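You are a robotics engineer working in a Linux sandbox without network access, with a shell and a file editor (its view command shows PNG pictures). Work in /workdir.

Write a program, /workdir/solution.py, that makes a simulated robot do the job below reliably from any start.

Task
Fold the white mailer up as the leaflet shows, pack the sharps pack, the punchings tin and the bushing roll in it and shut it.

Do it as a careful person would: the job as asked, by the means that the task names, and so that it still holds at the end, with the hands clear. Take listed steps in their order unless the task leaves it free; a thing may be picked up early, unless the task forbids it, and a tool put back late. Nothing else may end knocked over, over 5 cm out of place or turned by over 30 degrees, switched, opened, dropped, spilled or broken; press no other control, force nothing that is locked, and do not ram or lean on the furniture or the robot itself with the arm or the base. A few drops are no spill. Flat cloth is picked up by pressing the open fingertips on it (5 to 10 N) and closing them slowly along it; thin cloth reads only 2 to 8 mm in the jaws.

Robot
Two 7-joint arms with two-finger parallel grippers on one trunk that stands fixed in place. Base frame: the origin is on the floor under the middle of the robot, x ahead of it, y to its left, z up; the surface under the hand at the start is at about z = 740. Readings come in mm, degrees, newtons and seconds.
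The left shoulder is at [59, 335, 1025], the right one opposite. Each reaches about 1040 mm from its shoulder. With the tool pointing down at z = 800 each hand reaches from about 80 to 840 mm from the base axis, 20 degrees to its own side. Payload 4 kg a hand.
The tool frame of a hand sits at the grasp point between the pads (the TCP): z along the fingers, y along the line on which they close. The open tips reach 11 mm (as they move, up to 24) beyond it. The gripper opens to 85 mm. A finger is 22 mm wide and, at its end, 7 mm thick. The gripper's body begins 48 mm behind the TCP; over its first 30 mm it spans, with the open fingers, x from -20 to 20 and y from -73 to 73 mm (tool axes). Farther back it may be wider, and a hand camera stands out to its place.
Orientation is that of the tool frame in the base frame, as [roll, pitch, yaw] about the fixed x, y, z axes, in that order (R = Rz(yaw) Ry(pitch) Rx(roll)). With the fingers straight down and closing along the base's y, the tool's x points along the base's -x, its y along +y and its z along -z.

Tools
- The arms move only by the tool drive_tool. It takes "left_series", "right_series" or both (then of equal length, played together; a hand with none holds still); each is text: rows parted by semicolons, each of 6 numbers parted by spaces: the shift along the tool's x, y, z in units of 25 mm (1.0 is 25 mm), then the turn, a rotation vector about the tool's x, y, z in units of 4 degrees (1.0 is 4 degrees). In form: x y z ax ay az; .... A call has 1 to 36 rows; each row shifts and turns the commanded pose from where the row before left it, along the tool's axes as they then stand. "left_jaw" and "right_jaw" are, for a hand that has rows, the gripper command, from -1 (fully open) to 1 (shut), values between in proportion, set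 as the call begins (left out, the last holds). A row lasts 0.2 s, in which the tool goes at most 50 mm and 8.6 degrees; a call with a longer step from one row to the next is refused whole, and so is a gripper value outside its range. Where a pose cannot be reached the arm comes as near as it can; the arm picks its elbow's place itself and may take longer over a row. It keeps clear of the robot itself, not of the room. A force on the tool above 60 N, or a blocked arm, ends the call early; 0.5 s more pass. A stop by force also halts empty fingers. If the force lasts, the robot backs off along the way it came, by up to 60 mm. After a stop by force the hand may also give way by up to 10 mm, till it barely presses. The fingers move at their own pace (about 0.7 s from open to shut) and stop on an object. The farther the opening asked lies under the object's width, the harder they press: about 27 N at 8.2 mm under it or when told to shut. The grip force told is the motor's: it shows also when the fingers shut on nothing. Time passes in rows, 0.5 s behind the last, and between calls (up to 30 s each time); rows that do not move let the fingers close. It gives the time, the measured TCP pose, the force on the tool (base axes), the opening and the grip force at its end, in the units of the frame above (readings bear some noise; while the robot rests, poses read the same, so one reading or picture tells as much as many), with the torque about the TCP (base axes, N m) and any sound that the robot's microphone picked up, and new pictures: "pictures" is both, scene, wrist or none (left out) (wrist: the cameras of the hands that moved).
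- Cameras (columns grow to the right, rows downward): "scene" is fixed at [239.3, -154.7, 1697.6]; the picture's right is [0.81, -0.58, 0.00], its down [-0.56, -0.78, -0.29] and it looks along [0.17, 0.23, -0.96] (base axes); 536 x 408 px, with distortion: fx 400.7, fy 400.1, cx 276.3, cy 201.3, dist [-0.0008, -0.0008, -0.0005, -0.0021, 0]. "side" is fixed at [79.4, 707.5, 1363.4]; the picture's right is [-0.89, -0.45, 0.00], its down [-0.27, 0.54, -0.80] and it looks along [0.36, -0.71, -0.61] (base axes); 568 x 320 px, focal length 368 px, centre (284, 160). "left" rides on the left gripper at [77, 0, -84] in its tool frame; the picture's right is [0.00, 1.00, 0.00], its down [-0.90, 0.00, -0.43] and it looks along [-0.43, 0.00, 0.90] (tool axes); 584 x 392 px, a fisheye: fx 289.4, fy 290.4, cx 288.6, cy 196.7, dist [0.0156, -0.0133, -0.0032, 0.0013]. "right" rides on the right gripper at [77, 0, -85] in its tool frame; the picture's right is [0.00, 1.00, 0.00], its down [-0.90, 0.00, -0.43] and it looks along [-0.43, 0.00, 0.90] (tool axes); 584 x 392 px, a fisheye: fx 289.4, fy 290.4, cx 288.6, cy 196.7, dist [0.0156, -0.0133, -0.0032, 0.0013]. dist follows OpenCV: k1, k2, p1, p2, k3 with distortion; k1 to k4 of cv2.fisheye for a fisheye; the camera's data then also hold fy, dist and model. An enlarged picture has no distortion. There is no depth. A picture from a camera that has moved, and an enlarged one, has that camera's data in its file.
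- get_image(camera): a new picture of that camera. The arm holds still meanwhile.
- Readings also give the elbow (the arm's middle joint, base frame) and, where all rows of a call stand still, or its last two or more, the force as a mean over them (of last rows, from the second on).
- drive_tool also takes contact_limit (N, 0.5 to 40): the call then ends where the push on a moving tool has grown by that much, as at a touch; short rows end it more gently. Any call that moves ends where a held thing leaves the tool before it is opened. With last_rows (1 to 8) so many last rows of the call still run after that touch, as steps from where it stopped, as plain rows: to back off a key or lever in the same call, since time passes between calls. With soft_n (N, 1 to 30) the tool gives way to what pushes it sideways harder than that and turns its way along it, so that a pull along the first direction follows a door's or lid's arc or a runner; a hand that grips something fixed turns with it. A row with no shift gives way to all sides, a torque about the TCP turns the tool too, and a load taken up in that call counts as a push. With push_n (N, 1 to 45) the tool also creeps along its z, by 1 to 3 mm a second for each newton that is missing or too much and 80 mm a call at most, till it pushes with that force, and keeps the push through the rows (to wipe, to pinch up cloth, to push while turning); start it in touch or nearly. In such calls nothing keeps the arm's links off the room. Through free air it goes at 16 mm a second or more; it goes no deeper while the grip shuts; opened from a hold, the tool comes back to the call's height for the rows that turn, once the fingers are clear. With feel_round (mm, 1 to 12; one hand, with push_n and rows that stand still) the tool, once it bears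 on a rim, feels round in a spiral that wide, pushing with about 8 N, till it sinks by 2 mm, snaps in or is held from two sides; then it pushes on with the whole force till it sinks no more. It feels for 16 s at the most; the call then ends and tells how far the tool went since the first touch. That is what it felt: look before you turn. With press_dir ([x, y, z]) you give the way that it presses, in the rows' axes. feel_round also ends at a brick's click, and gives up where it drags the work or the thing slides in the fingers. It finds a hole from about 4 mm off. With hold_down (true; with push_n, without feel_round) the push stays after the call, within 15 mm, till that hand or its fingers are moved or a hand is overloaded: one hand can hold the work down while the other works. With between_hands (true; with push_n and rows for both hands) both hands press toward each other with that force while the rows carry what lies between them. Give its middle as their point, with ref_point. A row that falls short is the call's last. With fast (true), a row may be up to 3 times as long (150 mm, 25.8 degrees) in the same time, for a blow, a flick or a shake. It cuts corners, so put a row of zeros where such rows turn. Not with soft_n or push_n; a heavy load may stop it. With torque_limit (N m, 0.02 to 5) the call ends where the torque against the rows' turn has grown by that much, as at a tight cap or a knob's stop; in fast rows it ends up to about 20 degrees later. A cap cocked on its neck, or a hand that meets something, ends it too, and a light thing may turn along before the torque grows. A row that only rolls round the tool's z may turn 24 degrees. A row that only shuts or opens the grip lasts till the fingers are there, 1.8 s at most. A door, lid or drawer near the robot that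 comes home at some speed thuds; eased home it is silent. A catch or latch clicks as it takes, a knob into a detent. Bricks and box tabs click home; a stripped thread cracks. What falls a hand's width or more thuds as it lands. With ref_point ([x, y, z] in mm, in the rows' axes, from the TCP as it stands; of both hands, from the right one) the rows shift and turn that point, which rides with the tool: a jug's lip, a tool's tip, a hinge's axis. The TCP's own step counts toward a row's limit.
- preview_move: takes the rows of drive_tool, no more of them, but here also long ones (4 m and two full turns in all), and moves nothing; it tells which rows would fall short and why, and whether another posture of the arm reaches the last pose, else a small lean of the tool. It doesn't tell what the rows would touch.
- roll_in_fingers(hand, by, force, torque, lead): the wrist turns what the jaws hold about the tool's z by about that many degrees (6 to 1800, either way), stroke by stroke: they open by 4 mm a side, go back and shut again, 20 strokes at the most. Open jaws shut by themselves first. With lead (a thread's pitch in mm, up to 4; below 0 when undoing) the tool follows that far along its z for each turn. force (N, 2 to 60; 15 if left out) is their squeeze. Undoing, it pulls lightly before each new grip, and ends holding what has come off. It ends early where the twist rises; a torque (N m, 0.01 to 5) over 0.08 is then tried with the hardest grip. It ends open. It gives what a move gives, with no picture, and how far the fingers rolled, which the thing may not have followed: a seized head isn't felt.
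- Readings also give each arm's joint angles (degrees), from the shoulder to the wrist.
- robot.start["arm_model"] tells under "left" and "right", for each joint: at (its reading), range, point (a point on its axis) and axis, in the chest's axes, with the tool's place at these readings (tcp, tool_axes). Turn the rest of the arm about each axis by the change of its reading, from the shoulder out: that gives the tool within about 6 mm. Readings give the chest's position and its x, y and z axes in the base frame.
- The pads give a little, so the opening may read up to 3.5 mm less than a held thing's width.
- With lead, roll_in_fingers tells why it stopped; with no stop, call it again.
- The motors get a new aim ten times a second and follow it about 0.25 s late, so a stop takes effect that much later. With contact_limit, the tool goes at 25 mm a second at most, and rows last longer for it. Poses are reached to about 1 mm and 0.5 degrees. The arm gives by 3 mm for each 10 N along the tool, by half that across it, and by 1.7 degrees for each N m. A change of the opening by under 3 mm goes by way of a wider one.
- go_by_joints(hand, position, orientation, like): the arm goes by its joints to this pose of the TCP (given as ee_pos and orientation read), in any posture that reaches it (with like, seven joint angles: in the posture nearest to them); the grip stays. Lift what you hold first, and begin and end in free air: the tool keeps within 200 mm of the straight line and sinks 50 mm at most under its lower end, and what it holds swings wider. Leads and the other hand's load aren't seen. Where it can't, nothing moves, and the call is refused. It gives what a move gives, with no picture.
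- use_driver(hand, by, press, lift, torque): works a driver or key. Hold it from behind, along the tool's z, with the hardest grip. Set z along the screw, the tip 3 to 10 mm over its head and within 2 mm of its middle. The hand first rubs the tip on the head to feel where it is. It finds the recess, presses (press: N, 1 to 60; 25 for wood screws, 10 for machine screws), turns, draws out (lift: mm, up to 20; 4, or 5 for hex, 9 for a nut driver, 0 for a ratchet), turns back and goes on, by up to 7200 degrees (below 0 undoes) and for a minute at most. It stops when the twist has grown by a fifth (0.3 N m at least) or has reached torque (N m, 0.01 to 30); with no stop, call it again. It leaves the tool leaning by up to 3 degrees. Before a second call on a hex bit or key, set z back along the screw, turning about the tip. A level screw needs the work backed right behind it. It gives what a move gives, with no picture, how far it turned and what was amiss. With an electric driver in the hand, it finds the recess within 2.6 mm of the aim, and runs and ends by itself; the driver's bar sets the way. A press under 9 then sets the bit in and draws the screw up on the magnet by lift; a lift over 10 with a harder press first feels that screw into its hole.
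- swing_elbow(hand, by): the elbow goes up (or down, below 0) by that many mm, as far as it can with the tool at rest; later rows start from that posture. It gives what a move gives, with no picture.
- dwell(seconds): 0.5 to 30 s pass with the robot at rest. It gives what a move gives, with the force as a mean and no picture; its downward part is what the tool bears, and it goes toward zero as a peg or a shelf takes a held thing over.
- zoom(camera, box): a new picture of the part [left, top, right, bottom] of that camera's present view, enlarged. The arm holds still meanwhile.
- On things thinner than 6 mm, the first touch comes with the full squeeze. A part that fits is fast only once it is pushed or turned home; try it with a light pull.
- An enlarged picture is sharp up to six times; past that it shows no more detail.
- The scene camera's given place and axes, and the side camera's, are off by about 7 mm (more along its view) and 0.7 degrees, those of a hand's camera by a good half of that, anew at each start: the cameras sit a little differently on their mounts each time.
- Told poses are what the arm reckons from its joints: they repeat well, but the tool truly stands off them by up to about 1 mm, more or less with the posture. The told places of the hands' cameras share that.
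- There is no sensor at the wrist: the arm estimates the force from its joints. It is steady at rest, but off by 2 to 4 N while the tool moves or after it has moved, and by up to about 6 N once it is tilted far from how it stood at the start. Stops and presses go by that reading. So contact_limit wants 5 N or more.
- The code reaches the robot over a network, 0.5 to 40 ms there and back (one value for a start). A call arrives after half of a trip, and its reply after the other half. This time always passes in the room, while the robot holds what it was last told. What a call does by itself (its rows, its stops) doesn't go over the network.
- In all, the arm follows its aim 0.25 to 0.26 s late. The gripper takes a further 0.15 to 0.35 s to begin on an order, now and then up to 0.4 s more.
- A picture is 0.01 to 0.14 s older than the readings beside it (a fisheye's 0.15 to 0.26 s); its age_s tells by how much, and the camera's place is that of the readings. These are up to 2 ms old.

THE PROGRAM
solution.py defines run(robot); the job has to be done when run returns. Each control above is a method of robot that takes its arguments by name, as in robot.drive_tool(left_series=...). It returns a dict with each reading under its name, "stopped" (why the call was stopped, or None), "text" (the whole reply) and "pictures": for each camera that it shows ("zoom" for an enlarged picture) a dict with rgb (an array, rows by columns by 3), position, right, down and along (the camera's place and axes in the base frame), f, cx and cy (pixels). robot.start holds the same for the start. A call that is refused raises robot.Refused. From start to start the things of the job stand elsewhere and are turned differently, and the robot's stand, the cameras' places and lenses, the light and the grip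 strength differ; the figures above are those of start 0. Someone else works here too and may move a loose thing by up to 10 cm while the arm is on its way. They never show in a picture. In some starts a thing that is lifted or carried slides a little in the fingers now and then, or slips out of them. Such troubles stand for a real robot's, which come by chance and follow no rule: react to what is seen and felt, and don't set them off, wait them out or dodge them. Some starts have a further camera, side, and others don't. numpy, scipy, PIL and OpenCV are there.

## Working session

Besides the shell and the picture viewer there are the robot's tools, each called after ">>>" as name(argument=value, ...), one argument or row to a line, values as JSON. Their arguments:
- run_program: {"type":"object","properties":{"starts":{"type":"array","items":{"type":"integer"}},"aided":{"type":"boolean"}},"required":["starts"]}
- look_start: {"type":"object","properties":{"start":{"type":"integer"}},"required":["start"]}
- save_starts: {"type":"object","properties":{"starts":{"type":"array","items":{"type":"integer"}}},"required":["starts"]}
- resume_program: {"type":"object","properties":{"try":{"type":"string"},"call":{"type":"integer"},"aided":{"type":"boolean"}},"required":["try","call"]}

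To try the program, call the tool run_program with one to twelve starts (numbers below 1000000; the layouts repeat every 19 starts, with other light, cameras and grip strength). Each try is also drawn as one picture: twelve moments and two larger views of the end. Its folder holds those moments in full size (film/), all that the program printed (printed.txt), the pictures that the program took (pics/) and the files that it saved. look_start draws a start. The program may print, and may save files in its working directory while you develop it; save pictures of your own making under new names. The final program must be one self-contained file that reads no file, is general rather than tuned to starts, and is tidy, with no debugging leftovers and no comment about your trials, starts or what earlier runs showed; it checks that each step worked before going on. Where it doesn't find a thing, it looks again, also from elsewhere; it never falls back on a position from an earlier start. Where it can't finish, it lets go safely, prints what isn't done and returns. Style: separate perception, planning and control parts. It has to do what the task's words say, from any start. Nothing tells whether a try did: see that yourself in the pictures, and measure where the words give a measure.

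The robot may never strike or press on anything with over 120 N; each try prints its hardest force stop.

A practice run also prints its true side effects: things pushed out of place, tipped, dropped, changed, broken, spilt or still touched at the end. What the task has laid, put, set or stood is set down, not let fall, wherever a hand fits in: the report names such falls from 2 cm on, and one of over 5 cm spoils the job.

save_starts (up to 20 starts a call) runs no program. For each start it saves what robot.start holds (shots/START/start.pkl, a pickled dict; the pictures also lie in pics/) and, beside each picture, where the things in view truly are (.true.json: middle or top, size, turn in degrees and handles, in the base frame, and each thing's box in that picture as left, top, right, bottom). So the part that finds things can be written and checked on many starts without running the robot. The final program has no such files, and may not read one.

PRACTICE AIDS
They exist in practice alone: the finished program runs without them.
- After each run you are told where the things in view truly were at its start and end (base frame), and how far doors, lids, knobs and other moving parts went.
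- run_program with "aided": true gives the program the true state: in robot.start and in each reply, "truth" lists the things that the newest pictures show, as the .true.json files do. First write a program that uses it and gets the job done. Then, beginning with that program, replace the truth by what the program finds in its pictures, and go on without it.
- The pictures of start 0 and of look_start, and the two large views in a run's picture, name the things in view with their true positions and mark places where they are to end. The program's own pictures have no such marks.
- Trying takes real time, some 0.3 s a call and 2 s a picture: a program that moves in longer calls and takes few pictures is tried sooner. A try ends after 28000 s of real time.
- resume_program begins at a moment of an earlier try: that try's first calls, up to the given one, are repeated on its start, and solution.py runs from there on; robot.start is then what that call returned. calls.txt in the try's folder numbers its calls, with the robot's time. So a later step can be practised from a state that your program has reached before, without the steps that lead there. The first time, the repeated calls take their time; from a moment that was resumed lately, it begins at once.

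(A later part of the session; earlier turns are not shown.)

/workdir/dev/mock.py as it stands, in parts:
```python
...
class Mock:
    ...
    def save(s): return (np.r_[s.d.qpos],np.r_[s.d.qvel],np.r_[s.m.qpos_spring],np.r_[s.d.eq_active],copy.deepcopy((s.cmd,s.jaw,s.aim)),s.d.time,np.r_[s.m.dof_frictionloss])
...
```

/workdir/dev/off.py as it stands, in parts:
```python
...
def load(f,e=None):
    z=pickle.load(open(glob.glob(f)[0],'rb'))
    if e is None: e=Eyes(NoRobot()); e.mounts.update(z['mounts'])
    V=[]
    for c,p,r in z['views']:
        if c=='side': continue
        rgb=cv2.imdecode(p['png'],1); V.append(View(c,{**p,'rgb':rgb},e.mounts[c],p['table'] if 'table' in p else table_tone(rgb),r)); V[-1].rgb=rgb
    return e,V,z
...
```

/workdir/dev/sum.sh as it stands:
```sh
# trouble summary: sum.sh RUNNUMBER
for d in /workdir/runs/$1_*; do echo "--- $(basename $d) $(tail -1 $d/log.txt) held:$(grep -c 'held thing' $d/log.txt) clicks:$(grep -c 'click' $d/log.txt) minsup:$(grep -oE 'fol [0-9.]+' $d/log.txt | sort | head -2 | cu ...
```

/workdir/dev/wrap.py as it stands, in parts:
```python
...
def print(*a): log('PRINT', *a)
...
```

>>> run_program(
  starts=[6,9,10,11,13,14,16,17,18],
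  aided=true,
)

```text
start 6: the program ran to its end; ended at 820 s after 547 calls; force stops 0; side effects: none; picture: runs/052_start6/film.png
truly, at the start (base frame, mm): white mailer middle [445.0, 15.0, 741.0], turned -83.0 degrees; sharps pack middle [455.0, -265.0, 748.0], turned -119.0 degrees; white mailer inside top [449.0, 15.0, 743.0], turned -83.0 degrees; punchings tin middle [337.0, -214.0, 749.0], turned -16.0 degrees; bushing roll middle [562.0, -224.0, 748.0], turned 79.0 degrees; care kit case middle [517.0, -445.0, 754.0], turned -90.0 degrees; white mailer front wall middle [358.0, 5.0, 741.0], turned to 0.0 degrees (shut 90.0, open 0.0); white mailer left front ear middle [346.0, 120.0, 741.0], turned to -0.0 degrees (shut 90.0, open 0.0); white mailer left outer wall middle [431.0, 136.0, 741.0], turned to -0.0 degrees (shut 90.0, open 0.0); white mailer right front ear middle [373.0, -111.0, 741.0], turned to -0.0 degrees (shut 90.0, open 0.0); white mailer left wall top middle [428.0, 169.0, 741.0], turned to 0.0 degrees (shut 90.0, open 0.0); white mailer back wall middle [533.0, 25.0, 741.0], turned to -0.0 degrees (shut 90.0, open 0.0); white mailer right outer wall middle [459.0, -107.0, 741.0], turned to -0.0 degrees (shut 90.0, open 0.0); white mailer left inner wall middle [424.0, 200.0, 741.0], turned to 0.0 degrees (shut 90.0, open 0.0); white mailer left back ear middle [518.0, 140.0, 741.0], turned to 0.0 degrees (shut 90.0, open 0.0); white mailer right inner wall middle [467.0, -171.0, 741.0], turned to 0.0 degrees (shut 90.0, open 0.0)
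truly, at the end (base frame, mm): white mailer middle [425.0, 54.0, 741.0], turned -90.0 degrees; sharps pack middle [455.0, 53.0, 751.0], turned -90.0 degrees; white mailer inside top [429.0, 54.0, 743.0], turned -90.0 degrees; punchings tin middle [407.0, 101.0, 752.0], turned -9.0 degrees; bushing roll middle [407.0, 33.0, 751.0], turned 84.0 degrees; white mailer right wall top middle [424.0, -36.0, 800.0], turned to 88.2 degrees (shut 90.0, open 0.0); white mailer left wall top middle [425.0, 144.0, 800.0], turned to 88.9 degrees (shut 90.0, open 0.0); white mailer right outer wall middle [424.0, -40.0, 771.0], turned to 89.5 degrees (shut 90.0, open 0.0); white mailer left front ear middle [392.0, 144.0, 770.0], turned to 89.5 degrees (shut 90.0, open 0.0); white mailer left outer wall middle [425.0, 147.0, 771.0], turned to 89.5 degrees (shut 90.0, open 0.0); white mailer right front ear middle [391.0, -36.0, 770.0], turned to 89.5 degrees (shut 90.0, open 0.0); white mailer right inner wall middle [424.0, -33.0, 771.0], turned to 91.0 degrees (shut 90.0, open 0.0); white mailer left inner wall middle [425.0, 140.0, 771.0], turned to 90.4 degrees (shut 90.0, open 0.0); white mailer right lid wing middle [427.0, -27.0, 777.0], turned to 93.1 degrees (shut 90.0, open 0.0); white mailer left lid wing middle [428.0, 134.0, 777.0], turned to 94.3 degrees (shut 90.0, open 0.0); white mailer right back ear middle [458.0, -36.0, 770.0], turned to 89.5 degrees (shut 90.0, open 0.0)
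truly, parts that move: white mailer front wall turns from 90 (shut) to 0 (open) degrees: 0 at the start, 0 to 152.2 on the way, 89.3 at the end; white mailer left front ear turns from 90 (shut) to 0 (open) degrees: -0 at the start, -49.5 to 156.1 on the way, 89.5 at the end; white mailer left outer wall turns from 90 (shut) to 0 (open) degrees: -0 at the start, -0 to 90.4 on the way, 89.5 at the end; white mailer right front ear turns from 90 (shut) to 0 (open) degrees: -0 at the start, -49.5 to 160.8 on the way, 89.5 at the end; white mailer left wall top turns from 90 (shut) to 0 (open) degrees: 0 at the start, -0.9 to 99.4 on the way, 88.9 at the end; white mailer back wall turns from 90 (shut) to 0 (open) degrees: -0 at the start, -0 to 150.2 on the way, 87.9 at the end; white mailer right outer wall turns from 90 (shut) to 0 (open) degrees: -0 at the start, -0 to 90.6 on the way, 89.5 at the end; white mailer left inner wall turns from 90 (shut) to 0 (open) degrees: 0 at the start, 0 to 102.8 on the way, 90.4 at the end

start 9: the program ran to its end; ended at 907 s after 588 calls; force stops 0; side effects: none; picture: runs/052_start9/film.png
truly, at the start (base frame, mm): white mailer middle [474.0, 165.0, 741.0], turned 17.0 degrees; sharps pack middle [455.0, -66.0, 748.0], turned 65.0 degrees; white mailer inside top [473.0, 169.0, 743.0], turned 17.0 degrees; punchings tin middle [327.0, -44.0, 749.0], turned -98.0 degrees; bushing roll middle [355.0, -129.0, 748.0], turned 38.0 degrees; care kit case middle [467.0, -295.0, 754.0], turned -90.0 degrees; white mailer back wall middle [448.0, 249.0, 741.0], turned to -0.0 degrees (shut 90.0, open 0.0); white mailer lid middle [423.0, 332.0, 741.0], turned to -0.0 degrees (shut 90.0, open 0.0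); white mailer front wall middle [500.0, 81.0, 741.0], turned to 0.0 degrees (shut 90.0, open 0.0); white mailer right back ear middle [560.0, 282.0, 741.0], turned to 0.0 degrees (shut 90.0, open 0.0); white mailer right lid wing middle [521.0, 363.0, 741.0], turned to 0.0 degrees (shut 90.0, open 0.0); white mailer left front ear middle [389.0, 48.0, 741.0], turned to -0.0 degrees (shut 90.0, open 0.0); white mailer left lid wing middle [324.0, 302.0, 741.0], turned to 0.0 degrees (shut 90.0, open 0.0); white mailer left back ear middle [338.0, 214.0, 741.0], turned to 0.0 degrees (shut 90.0, open 0.0); white mailer tuck flap middle [398.0, 411.0, 741.0], turned to -0.0 degrees (shut 90.0, open 0.0); white mailer right outer wall middle [591.0, 201.0, 741.0], turned to -0.0 degrees (shut 90.0, open 0.0)
truly, at the end (base frame, mm): white mailer middle [408.0, 172.0, 741.0], turned -89.0 degrees; sharps pack middle [439.0, 173.0, 751.0], turned -88.0 degrees; white mailer inside top [412.0, 172.0, 743.0], turned -89.0 degrees; punchings tin middle [392.0, 219.0, 752.0], turned -95.0 degrees; bushing roll middle [393.0, 149.0, 751.0], turned 43.0 degrees; white mailer right wall top middle [411.0, 82.0, 800.0], turned to 90.5 degrees (shut 90.0, open 0.0); white mailer left wall top middle [406.0, 262.0, 800.0], turned to 87.1 degrees (shut 90.0, open 0.0); white mailer right front ear middle [377.0, 81.0, 770.0], turned to 89.5 degrees (shut 90.0, open 0.0); white mailer right outer wall middle [411.0, 78.0, 771.0], turned to 89.5 degrees (shut 90.0, open 0.0); white mailer left outer wall middle [406.0, 265.0, 771.0], turned to 89.5 degrees (shut 90.0, open 0.0); white mailer left front ear middle [373.0, 261.0, 770.0], turned to 89.5 degrees (shut 90.0, open 0.0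); white mailer right inner wall middle [410.0, 86.0, 771.0], turned to 88.8 degrees (shut 90.0, open 0.0); white mailer right lid wing middle [413.0, 92.0, 777.0], turned to 94.3 degrees (shut 90.0, open 0.0); white mailer left inner wall middle [406.0, 258.0, 771.0], turned to 92.2 degrees (shut 90.0, open 0.0); white mailer left lid wing middle [409.0, 253.0, 777.0], turned to 93.6 degrees (shut 90.0, open 0.0); white mailer right back ear middle [445.0, 83.0, 770.0], turned to 89.5 degrees (shut 90.0, open 0.0)
truly, parts that move: white mailer back wall turns from 90 (shut) to 0 (open) degrees: -0 at the start, -0 to 149.1 on the way, 87.8 at the end; white mailer lid turns from 90 (shut) to 0 (open) degrees: -0 at the start, -55 to 93.7 on the way, 93.6 at the end; white mailer front wall turns from 90 (shut) to 0 (open) degrees: 0 at the start, 0 to 150.4 on the way, 88.6 at the end; white mailer right back ear turns from 90 (shut) to 0 (open) degrees: 0 at the start, -37.4 to 155.7 on the way, 89.5 at the end; white mailer right lid wing turns from 90 (shut) to 0 (open) degrees: 0 at the start, -0.2 to 161.8 on the way, 94.3 at the end; white mailer left front ear turns from 90 (shut) to 0 (open) degrees: -0 at the start, -42.5 to 158.3 on the way, 89.5 at the end; white mailer left lid wing turns from 90 (shut) to 0 (open) degrees: 0 at the start, 0 to 160.9 on the way, 93.6 at the end; white mailer left back ear turns from 90 (shut) to 0 (open) degrees: 0 at the start, -16.9 to 155.1 on the way, 89.5 at the end

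start 10: the program ran to its end; ended at 812 s after 536 calls; force stops 0; side effects: none; picture: runs/052_start10/film.png
truly, at the start (base frame, mm): white mailer middle [482.0, 26.0, 741.0], turned -81.0 degrees; sharps pack middle [668.0, -240.0, 748.0], turned -158.0 degrees; white mailer inside top [486.0, 27.0, 743.0], turned -81.0 degrees; punchings tin middle [369.0, -191.0, 749.0], turned 174.0 degrees; bushing roll middle [652.0, -148.0, 748.0], turned 136.0 degrees; care kit case middle [517.0, -395.0, 754.0], turned -90.0 degrees; white mailer left outer wall middle [464.0, 147.0, 741.0], turned to -0.0 degrees (shut 90.0, open 0.0); white mailer front wall middle [396.0, 13.0, 741.0], turned to 0.0 degrees (shut 90.0, open 0.0); white mailer left front ear middle [379.0, 128.0, 741.0], turned to -0.0 degrees (shut 90.0, open 0.0); white mailer left wall top middle [459.0, 179.0, 741.0], turned to 0.0 degrees (shut 90.0, open 0.0); white mailer back wall middle [570.0, 40.0, 741.0], turned to -0.0 degrees (shut 90.0, open 0.0); white mailer left back ear middle [550.0, 154.0, 741.0], turned to 0.0 degrees (shut 90.0, open 0.0); small cleaner bottle middle [587.0, -600.0, 786.0], turned -90.0 degrees; white mailer left inner wall middle [454.0, 211.0, 741.0], turned to 0.0 degrees (shut 90.0, open 0.0); white mailer right inner wall middle [511.0, -158.0, 741.0], turned to 0.0 degrees (shut 90.0, open 0.0); humidity gauge middle [447.0, -600.0, 755.0], turned -90.0 degrees
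truly, at the end (base frame, mm): white mailer middle [427.0, 98.0, 741.0], turned -89.0 degrees; sharps pack middle [459.0, 96.0, 751.0], turned -89.0 degrees; white mailer inside top [431.0, 98.0, 743.0], turned -89.0 degrees; punchings tin middle [410.0, 145.0, 752.0], turned 180.0 degrees; bushing roll middle [411.0, 75.0, 751.0], turned 141.0 degrees; white mailer right wall top middle [429.0, 7.0, 800.0], turned to 89.5 degrees (shut 90.0, open 0.0); white mailer left wall top middle [426.0, 188.0, 800.0], turned to 86.1 degrees (shut 90.0, open 0.0); white mailer right front ear middle [395.0, 7.0, 771.0], turned to 89.5 degrees (shut 90.0, open 0.0); white mailer right outer wall middle [429.0, 4.0, 771.0], turned to 89.5 degrees (shut 90.0, open 0.0); white mailer left outer wall middle [426.0, 191.0, 771.0], turned to 89.5 degrees (shut 90.0, open 0.0); white mailer left front ear middle [392.0, 187.0, 771.0], turned to 89.5 degrees (shut 90.0, open 0.0); white mailer right inner wall middle [429.0, 11.0, 771.0], turned to 89.8 degrees (shut 90.0, open 0.0); white mailer left inner wall middle [426.0, 184.0, 771.0], turned to 93.1 degrees (shut 90.0, open 0.0); white mailer right lid wing middle [430.0, 17.0, 776.0], turned to 92.8 degrees (shut 90.0, open 0.0); white mailer left lid wing middle [428.0, 178.0, 776.0], turned to 93.8 degrees (shut 90.0, open 0.0); white mailer left back ear middle [459.0, 188.0, 770.0], turned to 89.5 degrees (shut 90.0, open 0.0)
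truly, parts that move: white mailer left outer wall turns from 90 (shut) to 0 (open) degrees: -0 at the start, -0 to 90.7 on the way, 89.5 at the end; white mailer front wall turns from 90 (shut) to 0 (open) degrees: 0 at the start, 0 to 148.1 on the way, 87 at the end; white mailer left front ear turns from 90 (shut) to 0 (open) degrees: -0 at the start, -32.9 to 159.1 on the way, 89.5 at the end; white mailer left wall top turns from 90 (shut) to 0 (open) degrees: 0 at the start, -1.2 to 97.7 on the way, 86.1 at the end; white mailer back wall turns from 90 (shut) to 0 (open) degrees: -0 at the start, -0 to 147.4 on the way, 89.3 at the end; white mailer left back ear turns from 90 (shut) to 0 (open) degrees: 0 at the start, -13.3 to 159.9 on the way, 89.5 at the end; white mailer left inner wall turns from 90 (shut) to 0 (open) degrees: 0 at the start, 0 to 109.7 on the way, 93.1 at the end; white mailer right inner wall turns from 90 (shut) to 0 (open) degrees: 0 at the start, 0 to 108 on the way, 89.8 at the end

start 11: the program ran to its end; ended at 803 s after 535 calls; force stops 0; side effects: none; picture: runs/052_start11/film.png
truly, at the start (base frame, mm): white mailer middle [402.0, 73.0, 741.0], turned -73.0 degrees; sharps pack middle [559.0, -151.0, 748.0], turned -101.0 degrees; white mailer inside top [405.0, 74.0, 743.0], turned -73.0 degrees; punchings tin middle [357.0, -168.0, 749.0], turned -164.0 degrees; bushing roll middle [642.0, -177.0, 748.0], turned -127.0 degrees; care kit case middle [467.0, -345.0, 754.0], turned -90.0 degrees; small cleaner bottle middle [537.0, -550.0, 786.0], turned -90.0 degrees; white mailer back wall middle [486.0, 99.0, 741.0], turned to -0.0 degrees (shut 90.0, open 0.0); white mailer left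 back ear middle [450.0, 210.0, 741.0], turned to 0.0 degrees (shut 90.0, open 0.0); white mailer left outer wall middle [365.0, 190.0, 741.0], turned to -0.0 degrees (shut 90.0, open 0.0); white mailer lid middle [568.0, 125.0, 741.0], turned to -0.0 degrees (shut 90.0, open 0.0); white mailer left wall top middle [356.0, 221.0, 741.0], turned to 0.0 degrees (shut 90.0, open 0.0); white mailer left lid wing middle [539.0, 224.0, 741.0], turned to 0.0 degrees (shut 90.0, open 0.0); humidity gauge middle [397.0, -550.0, 755.0], turned -90.0 degrees; white mailer front wall middle [318.0, 47.0, 741.0], turned to 0.0 degrees (shut 90.0, open 0.0); white mailer left inner wall middle [346.0, 251.0, 741.0], turned to 0.0 degrees (shut 90.0, open 0.0)
truly, at the end (base frame, mm): white mailer middle [404.0, 107.0, 741.0], turned -89.0 degrees; sharps pack middle [435.0, 107.0, 751.0], turned -89.0 degrees; white mailer inside top [408.0, 107.0, 743.0], turned -89.0 degrees; punchings tin middle [386.0, 156.0, 752.0], turned -159.0 degrees; bushing roll middle [388.0, 84.0, 751.0], turned -121.0 degrees; white mailer right wall top middle [405.0, 17.0, 800.0], turned to 87.8 degrees (shut 90.0, open 0.0); white mailer left wall top middle [403.0, 197.0, 800.0], turned to 90.1 degrees (shut 90.0, open 0.0); white mailer right front ear middle [371.0, 16.0, 770.0], turned to 89.5 degrees (shut 90.0, open 0.0); white mailer right outer wall middle [405.0, 14.0, 771.0], turned to 89.5 degrees (shut 90.0, open 0.0); white mailer left outer wall middle [403.0, 201.0, 771.0], turned to 89.5 degrees (shut 90.0, open 0.0); white mailer left front ear middle [368.0, 197.0, 770.0], turned to 89.5 degrees (shut 90.0, open 0.0); white mailer right inner wall middle [405.0, 21.0, 771.0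], turned to 91.5 degrees (shut 90.0, open 0.0); white mailer right lid wing middle [409.0, 27.0, 777.0], turned to 95.1 degrees (shut 90.0, open 0.0); white mailer left inner wall middle [403.0, 194.0, 771.0], turned to 89.2 degrees (shut 90.0, open 0.0); white mailer left lid wing middle [407.0, 187.0, 777.0], turned to 95.4 degrees (shut 90.0, open 0.0); white mailer right back ear middle [440.0, 18.0, 770.0], turned to 89.5 degrees (shut 90.0, open 0.0)
truly, parts that move: white mailer back wall turns from 90 (shut) to 0 (open) degrees: -0 at the start, -0 to 150.3 on the way, 87.1 at the end; white mailer left back ear turns from 90 (shut) to 0 (open) degrees: 0 at the start, -20.1 to 155.2 on the way, 89.5 at the end; white mailer left outer wall turns from 90 (shut) to 0 (open) degrees: -0 at the start, -0 to 90.5 on the way, 89.5 at the end; white mailer lid turns from 90 (shut) to 0 (open) degrees: -0 at the start, -56.3 to 94.2 on the way, 94.1 at the end; white mailer left wall top turns from 90 (shut) to 0 (open) degrees: 0 at the start, -1 to 99.2 on the way, 90.1 at the end; white mailer left lid wing turns from 90 (shut) to 0 (open) degrees: 0 at the start, 0 to 164 on the way, 95.4 at the end; white mailer front wall turns from 90 (shut) to 0 (open) degrees: 0 at the start, 0 to 148.9 on the way, 87.2 at the end; white mailer left inner wall turns from 90 (shut) to 0 (open) degrees: 0 at the start, 0 to 108.9 on the way, 89.2 at the end

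start 13: the program ran to its end; ended at 635 s after 411 calls; force stops 0; side effects: none; picture: runs/052_start13/film.png
truly, at the start (base frame, mm): white mailer middle [357.0, 107.0, 741.0], turned -68.0 degrees; sharps pack middle [684.0, -154.0, 748.0], turned 5.0 degrees; white mailer inside top [361.0, 109.0, 743.0], turned -68.0 degrees; punchings tin middle [594.0, 7.0, 749.0], turned 41.0 degrees; bushing roll middle [368.0, -157.0, 748.0], turned -112.0 degrees; white mailer lid middle [519.0, 172.0, 741.0], turned to -0.0 degrees (shut 90.0, open 0.0); white mailer left lid wing middle [482.0, 269.0, 741.0], turned to 0.0 degrees (shut 90.0, open 0.0); white mailer back wall middle [439.0, 140.0, 741.0], turned to -0.0 degrees (shut 90.0, open 0.0); white mailer tuck flap middle [596.0, 203.0, 741.0], turned to -0.0 degrees (shut 90.0, open 0.0); white mailer left back ear middle [395.0, 247.0, 741.0], turned to 0.0 degrees (shut 90.0, open 0.0); white mailer right lid wing middle [559.0, 77.0, 741.0], turned to 0.0 degrees (shut 90.0, open 0.0); care kit case middle [467.0, -345.0, 754.0], turned -90.0 degrees; white mailer right back ear middle [481.0, 32.0, 741.0], turned to 0.0 degrees (shut 90.0, open 0.0); white mailer left outer wall middle [312.0, 221.0, 741.0], turned to -0.0 degrees (shut 90.0, open 0.0); white mailer right inner wall middle [427.0, -66.0, 741.0], turned to 0.0 degrees (shut 90.0, open 0.0); white mailer left wall top middle [300.0, 251.0, 741.0], turned to 0.0 degrees (shut 90.0, open 0.0)
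truly, at the end (base frame, mm): white mailer middle [402.0, 107.0, 741.0], turned -89.0 degrees; sharps pack middle [684.0, -154.0, 748.0], turned 5.0 degrees; white mailer inside top [406.0, 107.0, 743.0], turned -89.0 degrees; punchings tin middle [539.0, -125.0, 749.0], turned 45.0 degrees; bushing roll middle [368.0, -157.0, 748.0], turned -112.0 degrees; white mailer right wall top middle [403.0, 17.0, 799.0], turned to 93.4 degrees (shut 90.0, open 0.0); white mailer left wall top middle [401.0, 197.0, 800.0], turned to 89.4 degrees (shut 90.0, open 0.0); white mailer right front ear middle [369.0, 16.0, 770.0], turned to 89.5 degrees (shut 90.0, open 0.0); white mailer right outer wall middle [403.0, 13.0, 771.0], turned to 89.5 degrees (shut 90.0, open 0.0); white mailer left outer wall middle [401.0, 200.0, 771.0], turned to 89.5 degrees (shut 90.0, open 0.0); white mailer left front ear middle [367.0, 196.0, 770.0], turned to 89.5 degrees (shut 90.0, open 0.0); white mailer right inner wall middle [403.0, 20.0, 771.0], turned to 85.9 degrees (shut 90.0, open 0.0); white mailer left inner wall middle [401.0, 193.0, 771.0], turned to 89.9 degrees (shut 90.0, open 0.0); white mailer left lid wing middle [477.0, 189.0, 861.0], turned to 93.8 degrees (shut 90.0, open 0.0); white mailer left back ear middle [436.0, 198.0, 771.0], turned to 89.5 degrees (shut 90.0, open 0.0); white mailer right back ear middle [439.0, 17.0, 771.0], turned to 89.5 degrees (shut 90.0, open 0.0)
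truly, parts that move: white mailer lid turns from 90 (shut) to 0 (open) degrees: -0 at the start, -56.3 to -0 on the way, -26.1 at the end; white mailer left lid wing turns from 90 (shut) to 0 (open) degrees: 0 at the start, 0 to 161.1 on the way, 93.8 at the end; white mailer back wall turns from 90 (shut) to 0 (open) degrees: -0 at the start, -0 to 150.1 on the way, 85.1 at the end; white mailer tuck flap turns from 90 (shut) to 0 (open) degrees: -0 at the start, -0.1 to 48.5 on the way, 48.5 at the end; white mailer left back ear turns from 90 (shut) to 0 (open) degrees: 0 at the start, -19.4 to 156.5 on the way, 89.5 at the end; white mailer right lid wing turns from 90 (shut) to 0 (open) degrees: 0 at the start, -0.2 to 161.6 on the way, 94.4 at the end; white mailer right back ear turns from 90 (shut) to 0 (open) degrees: 0 at the start, -41.3 to 156.5 on the way, 89.5 at the end; white mailer left outer wall turns from 90 (shut) to 0 (open) degrees: -0 at the start, -0 to 90.5 on the way, 89.5 at the end
Not done: pack the sharps pack

start 14: the program ran to its end; ended at 808 s after 546 calls; force stops 0; side effects: none; picture: runs/052_start14/film.png
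truly, at the start (base frame, mm): white mailer middle [378.0, 169.0, 741.0], turned -83.0 degrees; sharps pack middle [436.0, -118.0, 748.0], turned -11.0 degrees; white mailer inside top [382.0, 169.0, 743.0], turned -83.0 degrees; punchings tin middle [542.0, -180.0, 749.0], turned -112.0 degrees; bushing roll middle [306.0, -160.0, 748.0], turned 62.0 degrees; white mailer right inner wall middle [401.0, -16.0, 741.0], turned to 0.0 degrees (shut 90.0, open 0.0); care kit case middle [417.0, -345.0, 754.0], turned -90.0 degrees; white mailer back wall middle [465.0, 180.0, 741.0], turned to -0.0 degrees (shut 90.0, open 0.0); white mailer right wall top middle [397.0, 15.0, 741.0], turned to 0.0 degrees (shut 90.0, open 0.0); white mailer right back ear middle [478.0, 65.0, 741.0], turned to 0.0 degrees (shut 90.0, open 0.0); white mailer lid middle [551.0, 191.0, 741.0], turned to -0.0 degrees (shut 90.0, open 0.0); white mailer right outer wall middle [393.0, 47.0, 741.0], turned to -0.0 degrees (shut 90.0, open 0.0); white mailer left back ear middle [449.0, 295.0, 741.0], turned to 0.0 degrees (shut 90.0, open 0.0); white mailer front wall middle [291.0, 158.0, 741.0], turned to 0.0 degrees (shut 90.0, open 0.0); white mailer left outer wall middle [362.0, 290.0, 741.0], turned to -0.0 degrees (shut 90.0, open 0.0); white mailer right lid wing middle [565.0, 88.0, 741.0], turned to 0.0 degrees (shut 90.0, open 0.0)
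truly, at the end (base frame, mm): white mailer middle [377.0, 153.0, 741.0], turned -89.0 degrees; sharps pack middle [410.0, 153.0, 751.0], turned -89.0 degrees; white mailer inside top [381.0, 153.0, 743.0], turned -89.0 degrees; punchings tin middle [361.0, 199.0, 752.0], turned -105.0 degrees; white mailer right wall top middle [378.0, 63.0, 799.0], turned to 93.3 degrees (shut 90.0, open 0.0); white mailer left wall top middle [376.0, 244.0, 800.0], turned to 89.4 degrees (shut 90.0, open 0.0); white mailer right front ear middle [343.0, 63.0, 771.0], turned to 89.5 degrees (shut 90.0, open 0.0); white mailer right outer wall middle [378.0, 60.0, 771.0], turned to 89.5 degrees (shut 90.0, open 0.0); white mailer left outer wall middle [376.0, 247.0, 771.0], turned to 89.5 degrees (shut 90.0, open 0.0); white mailer left front ear middle [341.0, 243.0, 771.0], turned to 89.5 degrees (shut 90.0, open 0.0); white mailer right inner wall middle [378.0, 67.0, 771.0], turned to 86.0 degrees (shut 90.0, open 0.0); white mailer right lid wing middle [380.0, 73.0, 778.0], turned to 94.4 degrees (shut 90.0, open 0.0); white mailer left inner wall middle [376.0, 240.0, 771.0], turned to 89.9 degrees (shut 90.0, open 0.0); white mailer left lid wing middle [378.0, 234.0, 778.0], turned to 94.2 degrees (shut 90.0, open 0.0); white mailer right back ear middle [412.0, 64.0, 770.0], turned to 89.5 degrees (shut 90.0, open 0.0); white mailer left back ear middle [410.0, 244.0, 770.0], turned to 89.5 degrees (shut 90.0, open 0.0)
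truly, parts that move: white mailer right inner wall turns from 90 (shut) to 0 (open) degrees: 0 at the start, 0 to 110.1 on the way, 86 at the end; white mailer back wall turns from 90 (shut) to 0 (open) degrees: -0 at the start, -0 to 149.6 on the way, 88.1 at the end; white mailer right wall top turns from 90 (shut) to 0 (open) degrees: 0 at the start, -1.8 to 98.1 on the way, 93.3 at the end; white mailer right back ear turns from 90 (shut) to 0 (open) degrees: 0 at the start, -39.3 to 155.6 on the way, 89.5 at the end; white mailer lid turns from 90 (shut) to 0 (open) degrees: -0 at the start, -55.7 to 92.5 on the way, 92.5 at the end; white mailer right outer wall turns from 90 (shut) to 0 (open) degrees: -0 at the start, -0 to 90.4 on the way, 89.5 at the end; white mailer left back ear turns from 90 (shut) to 0 (open) degrees: 0 at the start, -18.2 to 156.8 on the way, 89.5 at the end; white mailer front wall turns from 90 (shut) to 0 (open) degrees: 0 at the start, 0 to 146.9 on the way, 85.9 at the end

start 16: the program ran to its end; ended at 795 s after 543 calls; force stops 0; side effects: none; picture: runs/052_start16/film.png
truly, at the start (base frame, mm): white mailer middle [417.0, 6.0, 741.0], turned -89.0 degrees; sharps pack middle [529.0, -246.0, 748.0], turned 19.0 degrees; white mailer inside top [421.0, 6.0, 743.0], turned -89.0 degrees; punchings tin middle [417.0, -279.0, 749.0], turned 54.0 degrees; bushing roll middle [653.0, -235.0, 748.0], turned 136.0 degrees; white mailer left outer wall middle [415.0, 128.0, 741.0], turned to -0.0 degrees (shut 90.0, open 0.0); white mailer left back ear middle [502.0, 123.0, 741.0], turned to 0.0 degrees (shut 90.0, open 0.0); care kit case middle [517.0, -445.0, 754.0], turned -90.0 degrees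; white mailer back wall middle [505.0, 7.0, 741.0], turned to -0.0 degrees (shut 90.0, open 0.0); white mailer left wall top middle [415.0, 161.0, 741.0], turned to 0.0 degrees (shut 90.0, open 0.0); white mailer left inner wall middle [414.0, 193.0, 741.0], turned to 0.0 degrees (shut 90.0, open 0.0); white mailer left front ear middle [329.0, 120.0, 741.0], turned to -0.0 degrees (shut 90.0, open 0.0); white mailer right inner wall middle [420.0, -181.0, 741.0], turned to 0.0 degrees (shut 90.0, open 0.0); white mailer front wall middle [329.0, 4.0, 741.0], turned to 0.0 degrees (shut 90.0, open 0.0); white mailer left lid wing middle [591.0, 112.0, 741.0], turned to 0.0 degrees (shut 90.0, open 0.0); white mailer lid middle [592.0, 9.0, 741.0], turned to -0.0 degrees (shut 90.0, open 0.0)
truly, at the end (base frame, mm): white mailer middle [423.0, 44.0, 741.0], turned -92.0 degrees; sharps pack middle [456.0, 43.0, 751.0], turned 88.0 degrees; white mailer inside top [427.0, 44.0, 743.0], turned -92.0 degrees; punchings tin middle [409.0, 93.0, 752.0], turned 68.0 degrees; bushing roll middle [406.0, 23.0, 751.0], turned 141.0 degrees; white mailer right wall top middle [420.0, -46.0, 800.0], turned to 89.8 degrees (shut 90.0, open 0.0); white mailer left wall top middle [427.0, 134.0, 800.0], turned to 89.5 degrees (shut 90.0, open 0.0); white mailer right outer wall middle [420.0, -50.0, 771.0], turned to 89.5 degrees (shut 90.0, open 0.0); white mailer left front ear middle [392.0, 135.0, 771.0], turned to 89.5 degrees (shut 90.0, open 0.0); white mailer right front ear middle [385.0, -45.0, 771.0], turned to 89.5 degrees (shut 90.0, open 0.0); white mailer left outer wall middle [427.0, 137.0, 771.0], turned to 89.5 degrees (shut 90.0, open 0.0); white mailer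 right inner wall middle [420.0, -42.0, 771.0], turned to 89.5 degrees (shut 90.0, open 0.0); white mailer right lid wing middle [424.0, -37.0, 776.0], turned to 92.4 degrees (shut 90.0, open 0.0); white mailer left inner wall middle [427.0, 130.0, 771.0], turned to 89.8 degrees (shut 90.0, open 0.0); white mailer right back ear middle [454.0, -48.0, 770.0], turned to 89.5 degrees (shut 90.0, open 0.0); white mailer left lid wing middle [430.0, 124.0, 777.0], turned to 95.1 degrees (shut 90.0, open 0.0)
truly, parts that move: white mailer left outer wall turns from 90 (shut) to 0 (open) degrees: -0 at the start, -0 to 90.5 on the way, 89.5 at the end; white mailer left back ear turns from 90 (shut) to 0 (open) degrees: 0 at the start, -19.4 to 155.7 on the way, 89.5 at the end; white mailer back wall turns from 90 (shut) to 0 (open) degrees: -0 at the start, -0 to 150 on the way, 87.4 at the end; white mailer left wall top turns from 90 (shut) to 0 (open) degrees: 0 at the start, -1.5 to 99.2 on the way, 89.5 at the end; white mailer left inner wall turns from 90 (shut) to 0 (open) degrees: 0 at the start, 0 to 109.4 on the way, 89.8 at the end; white mailer left front ear turns from 90 (shut) to 0 (open) degrees: -0 at the start, -34.9 to 155.4 on the way, 89.5 at the end; white mailer right inner wall turns from 90 (shut) to 0 (open) degrees: 0 at the start, 0 to 110.2 on the way, 89.5 at the end; white mailer front wall turns from 90 (shut) to 0 (open) degrees: 0 at the start, 0 to 148.5 on the way, 86.6 at the end

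start 17: the program ran to its end; ended at 819 s after 554 calls; force stops 0; side effects: none; picture: runs/052_start17/film.png
truly, at the start (base frame, mm): white mailer middle [482.0, 139.0, 741.0], turned -60.0 degrees; sharps pack middle [680.0, -163.0, 748.0], turned 104.0 degrees; white mailer inside top [486.0, 141.0, 743.0], turned -60.0 degrees; punchings tin middle [467.0, -131.0, 749.0], turned 73.0 degrees; bushing roll middle [350.0, -57.0, 748.0], turned 17.0 degrees; white mailer left back ear middle [500.0, 283.0, 741.0], turned to 0.0 degrees (shut 90.0, open 0.0); white mailer left outer wall middle [421.0, 246.0, 741.0], turned to -0.0 degrees (shut 90.0, open 0.0); white mailer left wall top middle [405.0, 274.0, 741.0], turned to 0.0 degrees (shut 90.0, open 0.0); white mailer left inner wall middle [389.0, 301.0, 741.0], turned to 0.0 degrees (shut 90.0, open 0.0); white mailer back wall middle [559.0, 183.0, 741.0], turned to -0.0 degrees (shut 90.0, open 0.0); white mailer left lid wing middle [583.0, 317.0, 741.0], turned to 0.0 degrees (shut 90.0, open 0.0); white mailer left front ear middle [349.0, 197.0, 741.0], turned to -0.0 degrees (shut 90.0, open 0.0); white mailer right front ear middle [465.0, -4.0, 741.0], turned to -0.0 degrees (shut 90.0, open 0.0); white mailer lid middle [634.0, 226.0, 741.0], turned to -0.0 degrees (shut 90.0, open 0.0); white mailer front wall middle [406.0, 96.0, 741.0], turned to 0.0 degrees (shut 90.0, open 0.0); white mailer right inner wall middle [575.0, -22.0, 741.0], turned to 0.0 degrees (shut 90.0, open 0.0)
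truly, at the end (base frame, mm): white mailer middle [428.0, 156.0, 741.0], turned -88.0 degrees; sharps pack middle [459.0, 156.0, 751.0], turned 93.0 degrees; white mailer inside top [432.0, 156.0, 743.0], turned -88.0 degrees; punchings tin middle [409.0, 201.0, 752.0], turned 77.0 degrees; bushing roll middle [412.0, 132.0, 751.0], turned 15.0 degrees; white mailer right wall top middle [432.0, 66.0, 800.0], turned to 85.1 degrees (shut 90.0, open 0.0); white mailer left wall top middle [425.0, 246.0, 800.0], turned to 88.8 degrees (shut 90.0, open 0.0); white mailer right front ear middle [398.0, 64.0, 771.0], turned to 89.5 degrees (shut 90.0, open 0.0); white mailer right outer wall middle [432.0, 62.0, 771.0], turned to 89.5 degrees (shut 90.0, open 0.0); white mailer left outer wall middle [425.0, 249.0, 771.0], turned to 89.5 degrees (shut 90.0, open 0.0); white mailer left front ear middle [390.0, 245.0, 771.0], turned to 89.5 degrees (shut 90.0, open 0.0); white mailer right inner wall middle [432.0, 70.0, 772.0], turned to 94.2 degrees (shut 90.0, open 0.0); white mailer left inner wall middle [425.0, 242.0, 771.0], turned to 90.5 degrees (shut 90.0, open 0.0); white mailer left lid wing middle [429.0, 237.0, 777.0], turned to 93.4 degrees (shut 90.0, open 0.0); white mailer right lid wing middle [436.0, 77.0, 777.0], turned to 96.4 degrees (shut 90.0, open 0.0); white mailer left back ear middle [459.0, 247.0, 771.0], turned to 89.5 degrees (shut 90.0, open 0.0)
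truly, parts that move: white mailer left back ear turns from 90 (shut) to 0 (open) degrees: 0 at the start, -19.3 to 157.3 on the way, 89.5 at the end; white mailer left outer wall turns from 90 (shut) to 0 (open) degrees: -0 at the start, -0 to 90.5 on the way, 89.5 at the end; white mailer left wall top turns from 90 (shut) to 0 (open) degrees: 0 at the start, -0.1 to 99.2 on the way, 88.8 at the end; white mailer left inner wall turns from 90 (shut) to 0 (open) degrees: 0 at the start, 0 to 109 on the way, 90.5 at the end; white mailer back wall turns from 90 (shut) to 0 (open) degrees: -0 at the start, -0 to 150.1 on the way, 86.9 at the end; white mailer left lid wing turns from 90 (shut) to 0 (open) degrees: 0 at the start, 0 to 160.4 on the way, 93.4 at the end; white mailer left front ear turns from 90 (shut) to 0 (open) degrees: -0 at the start, -35.6 to 158.9 on the way, 89.5 at the end; white mailer right front ear turns from 90 (shut) to 0 (open) degrees: -0 at the start, -35.6 to 157.6 on the way, 89.5 at the end

start 18: the program ran to its end; ended at 565 s after 370 calls; force stops 0; side effects: none; picture: runs/052_start18/film.png
truly, at the start (base frame, mm): white mailer middle [344.0, 129.0, 741.0], turned -82.0 degrees; sharps pack middle [633.0, -184.0, 748.0], turned -159.0 degrees; white mailer inside top [348.0, 129.0, 743.0], turned -82.0 degrees; punchings tin middle [358.0, -193.0, 749.0], turned 99.0 degrees; bushing roll middle [458.0, -164.0, 748.0], turned -117.0 degrees; care kit case middle [417.0, -345.0, 754.0], turned -90.0 degrees; white mailer back wall middle [431.0, 140.0, 741.0], turned to -0.0 degrees (shut 90.0, open 0.0); white mailer lid middle [517.0, 152.0, 741.0], turned to -0.0 degrees (shut 90.0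, open 0.0); white mailer left back ear middle [414.0, 255.0, 741.0], turned to 0.0 degrees (shut 90.0, open 0.0); white mailer right inner wall middle [369.0, -56.0, 741.0], turned to 0.0 degrees (shut 90.0, open 0.0); white mailer right back ear middle [445.0, 25.0, 741.0], turned to 0.0 degrees (shut 90.0, open 0.0); white mailer left lid wing middle [504.0, 254.0, 741.0], turned to 0.0 degrees (shut 90.0, open 0.0); white mailer right lid wing middle [532.0, 50.0, 741.0], turned to 0.0 degrees (shut 90.0, open 0.0); white mailer left outer wall middle [328.0, 250.0, 741.0], turned to -0.0 degrees (shut 90.0, open 0.0); white mailer right outer wall middle [360.0, 7.0, 741.0], turned to -0.0 degrees (shut 90.0, open 0.0); white mailer tuck flap middle [599.0, 163.0, 741.0], turned to -0.0 degrees (shut 90.0, open 0.0)
truly, at the end (base frame, mm): white mailer middle [381.0, 120.0, 741.0], turned -90.0 degrees; sharps pack middle [633.0, -184.0, 748.0], turned -159.0 degrees; white mailer inside top [385.0, 120.0, 743.0], turned -90.0 degrees; punchings tin middle [358.0, -193.0, 749.0], turned 99.0 degrees; bushing roll middle [458.0, -164.0, 748.0], turned -117.0 degrees; white mailer right wall top middle [381.0, 30.0, 799.0], turned to 92.2 degrees (shut 90.0, open 0.0); white mailer left wall top middle [381.0, 210.0, 800.0], turned to 88.7 degrees (shut 90.0, open 0.0); white mailer left front ear middle [346.0, 210.0, 771.0], turned to 89.5 degrees (shut 90.0, open 0.0); white mailer right front ear middle [346.0, 30.0, 771.0], turned to 89.5 degrees (shut 90.0, open 0.0); white mailer right outer wall middle [381.0, 26.0, 771.0], turned to 89.5 degrees (shut 90.0, open 0.0); white mailer left outer wall middle [381.0, 213.0, 771.0], turned to 89.5 degrees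 (shut 90.0, open 0.0); white mailer right inner wall middle [381.0, 33.0, 771.0], turned to 87.1 degrees (shut 90.0, open 0.0); white mailer left inner wall middle [381.0, 206.0, 771.0], turned to 90.6 degrees (shut 90.0, open 0.0); white mailer right lid wing middle [454.0, 39.0, 861.0], turned to 93.9 degrees (shut 90.0, open 0.0); white mailer left lid wing middle [454.0, 200.0, 861.0], turned to 94.3 degrees (shut 90.0, open 0.0); white mailer right back ear middle [415.0, 30.0, 771.0], turned to 89.5 degrees (shut 90.0, open 0.0)
truly, parts that move: white mailer back wall turns from 90 (shut) to 0 (open) degrees: -0 at the start, -0 to 148.7 on the way, 86.1 at the end; white mailer lid turns from 90 (shut) to 0 (open) degrees: -0 at the start, -54.7 to -0 on the way, -25.6 at the end; white mailer left back ear turns from 90 (shut) to 0 (open) degrees: 0 at the start, -15.9 to 158.4 on the way, 89.5 at the end; white mailer right inner wall turns from 90 (shut) to 0 (open) degrees: 0 at the start, 0 to 109.5 on the way, 87.1 at the end; white mailer right back ear turns from 90 (shut) to 0 (open) degrees: 0 at the start, -35.7 to 157.4 on the way, 89.5 at the end; white mailer left lid wing turns from 90 (shut) to 0 (open) degrees: 0 at the start, 0 to 161.5 on the way, 94.3 at the end; white mailer right lid wing turns from 90 (shut) to 0 (open) degrees: 0 at the start, 0 to 161.4 on the way, 93.9 at the end; white mailer left outer wall turns from 90 (shut) to 0 (open) degrees: -0 at the start, -0 to 90.6 on the way, 89.5 at the end
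Not done: pack the sharps pack
```

```bash
cd /workdir; sh dev/sum.sh 052 | grep -v find_on_desk
```

```text
--- 052_start10    -> True n 536 t812 cpu2 held:7 clicks:2 minsup:0.58 0.58 
--- 052_start11    -> True n 535 t803 cpu2 held:9 clicks:2 minsup:0.52 0.53 
--- 052_start13    -> False n 411 t635 cpu10 held:8 clicks:2 minsup:0.67 0.69 
PRINT Could not pack the sharps pack: the fingers have no room round it
PRINT Could not pack the sharps pack: the fingers have no room round it
PRINT Could not pack the sharps pack: the fingers have no room round it
PRINT Could not pack the sharps pack: the fingers have no room round it
--- 052_start14    -> True n 546 t808 cpu2 held:10 clicks:2 minsup:0.50 0.51 
 421 find_near punchings tin None score 0.07 e [511.0, -96.0, 749.0] 0
--- 052_start16    -> True n 543 t795 cpu2 held:9 clicks:2 minsup:0.62 0.65 
--- 052_start17    -> True n 554 t819 cpu2 held:9 clicks:2 minsup:0.48 0.50 
--- 052_start18    -> False n 370 t565 cpu4 held:3 clicks:2 minsup:0.44 0.45 
PRINT Could not pack the sharps pack: the fingers have no room round it
PRINT Could not pack the sharps pack: the fingers have no room round it
PRINT Could not pack the sharps pack: the fingers have no room round it
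PRINT Could not pack the sharps pack: the fingers have no room round it
--- 052_start6    -> True n 547 t820 cpu2 held:10 clicks:2 minsup:0.60 0.68 
--- 052_start9    -> True n 588 t907 cpu2 held:8 clicks:2 minsup:0.49 0.50 
 37 !! right hand out of reach, approached as far as the arm can: row 9 (row 9: joint 7 at its end (1 is at the shoulder); short by 12.0 mm and 1.0 degrees)
PRINT Could not lay the blank square: an arm could not go on (approached as far as the arm can: row 9 (row 9: joint 7 at its end (1 is at the shoulder); short by 12.0 mm 
 43 !! right hand out of reach, approached as far as the arm can: row 4 (row 4: joint 7 at its end (1 is at the shoulder); short by 7.0 mm and 4.0 degrees)
PRINT While the right hand withdrew: an arm could not go on (approached as far as the arm can: row 4 (row 4: joint 7 at its end (1 is at the shoulder); short by 7.0 mm an
```

```bash
cd /workdir; python - <<'E'
import json,glob,pickle
names={}
for s in range(19):
    for f in glob.glob(f'shots/{s}/pics/*.true.json')+glob.glob(f'shots/{s}/*.true.json'):
        z=json.load(open(f)); z=z if isinstance(z,list) else z.get('things',z)
        for t in z:
            if not t['name'].startswith('white mailer'): names.setdefault(t['name'],{})[s]=t
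for n,d in names.items():
    s=18 if 18 in d else list(d)[0]; print(n,len(d),s,{k:v for k,v in d[s].items() if k in('centre','size','yaw')})
from PIL import Image
a=[Image.open(sorted(glob.glob(f'runs/052_start{s}/film/*'))[-3]).convert('RGB') for s in (13,18)]
print(sorted(glob.glob(f'runs/052_start13/film/*'))[-4:])
b=[Image.open(sorted(glob.glob(f'runs/052_start{s}/pics/*scene.png'))[-1]).convert('RGB') for s in (13,18)]
W=Image.new('RGB',(1280,900))
for i in range(2): W.paste(a[i].resize((640,480)),(640*i,0)); W.paste(b[i],(640*i,484))
W.save('dev/m0.png')
E
```

```text
sharps pack 19 18 {'centre': [633.0, -184.0, 748.0], 'size': [104.0, 38.0, 17.0], 'yaw': -159.0}
punchings tin 19 18 {'centre': [358.0, -193.0, 749.0], 'size': [48.0, 48.0, 18.0], 'yaw': 99.0}
bushing roll 19 18 {'centre': [458.0, -164.0, 748.0], 'size': [44.0, 44.0, 16.0], 'yaw': -117.0}
care kit case 18 18 {'centre': [417.0, -345.0, 754.0], 'size': [200.0, 350.0, 28.0], 'yaw': -90.0}
small cleaner bottle 4 4 {'centre': [487.0, -450.0, 786.0], 'size': [30.0, 30.0, 88.0], 'yaw': -90.0}
polish bottle 1 4 {'centre': [497.0, -540.0, 791.0], 'size': [36.0, 36.0, 98.0], 'yaw': -90.0}
humidity gauge 4 4 {'centre': [347.0, -450.0, 755.0], 'size': [46.0, 46.0, 27.0], 'yaw': -90.0}
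oil bottle 1 4 {'centre': [392.0, -535.0, 780.0], 'size': [24.0, 24.0, 78.0], 'yaw': -90.0}
['runs/052_start13/film/08_391s.png', 'runs/052_start13/film/09_547s.png', 'runs/052_start13/film/10_589s.png', 'runs/052_start13/film/11_635s.png']
```

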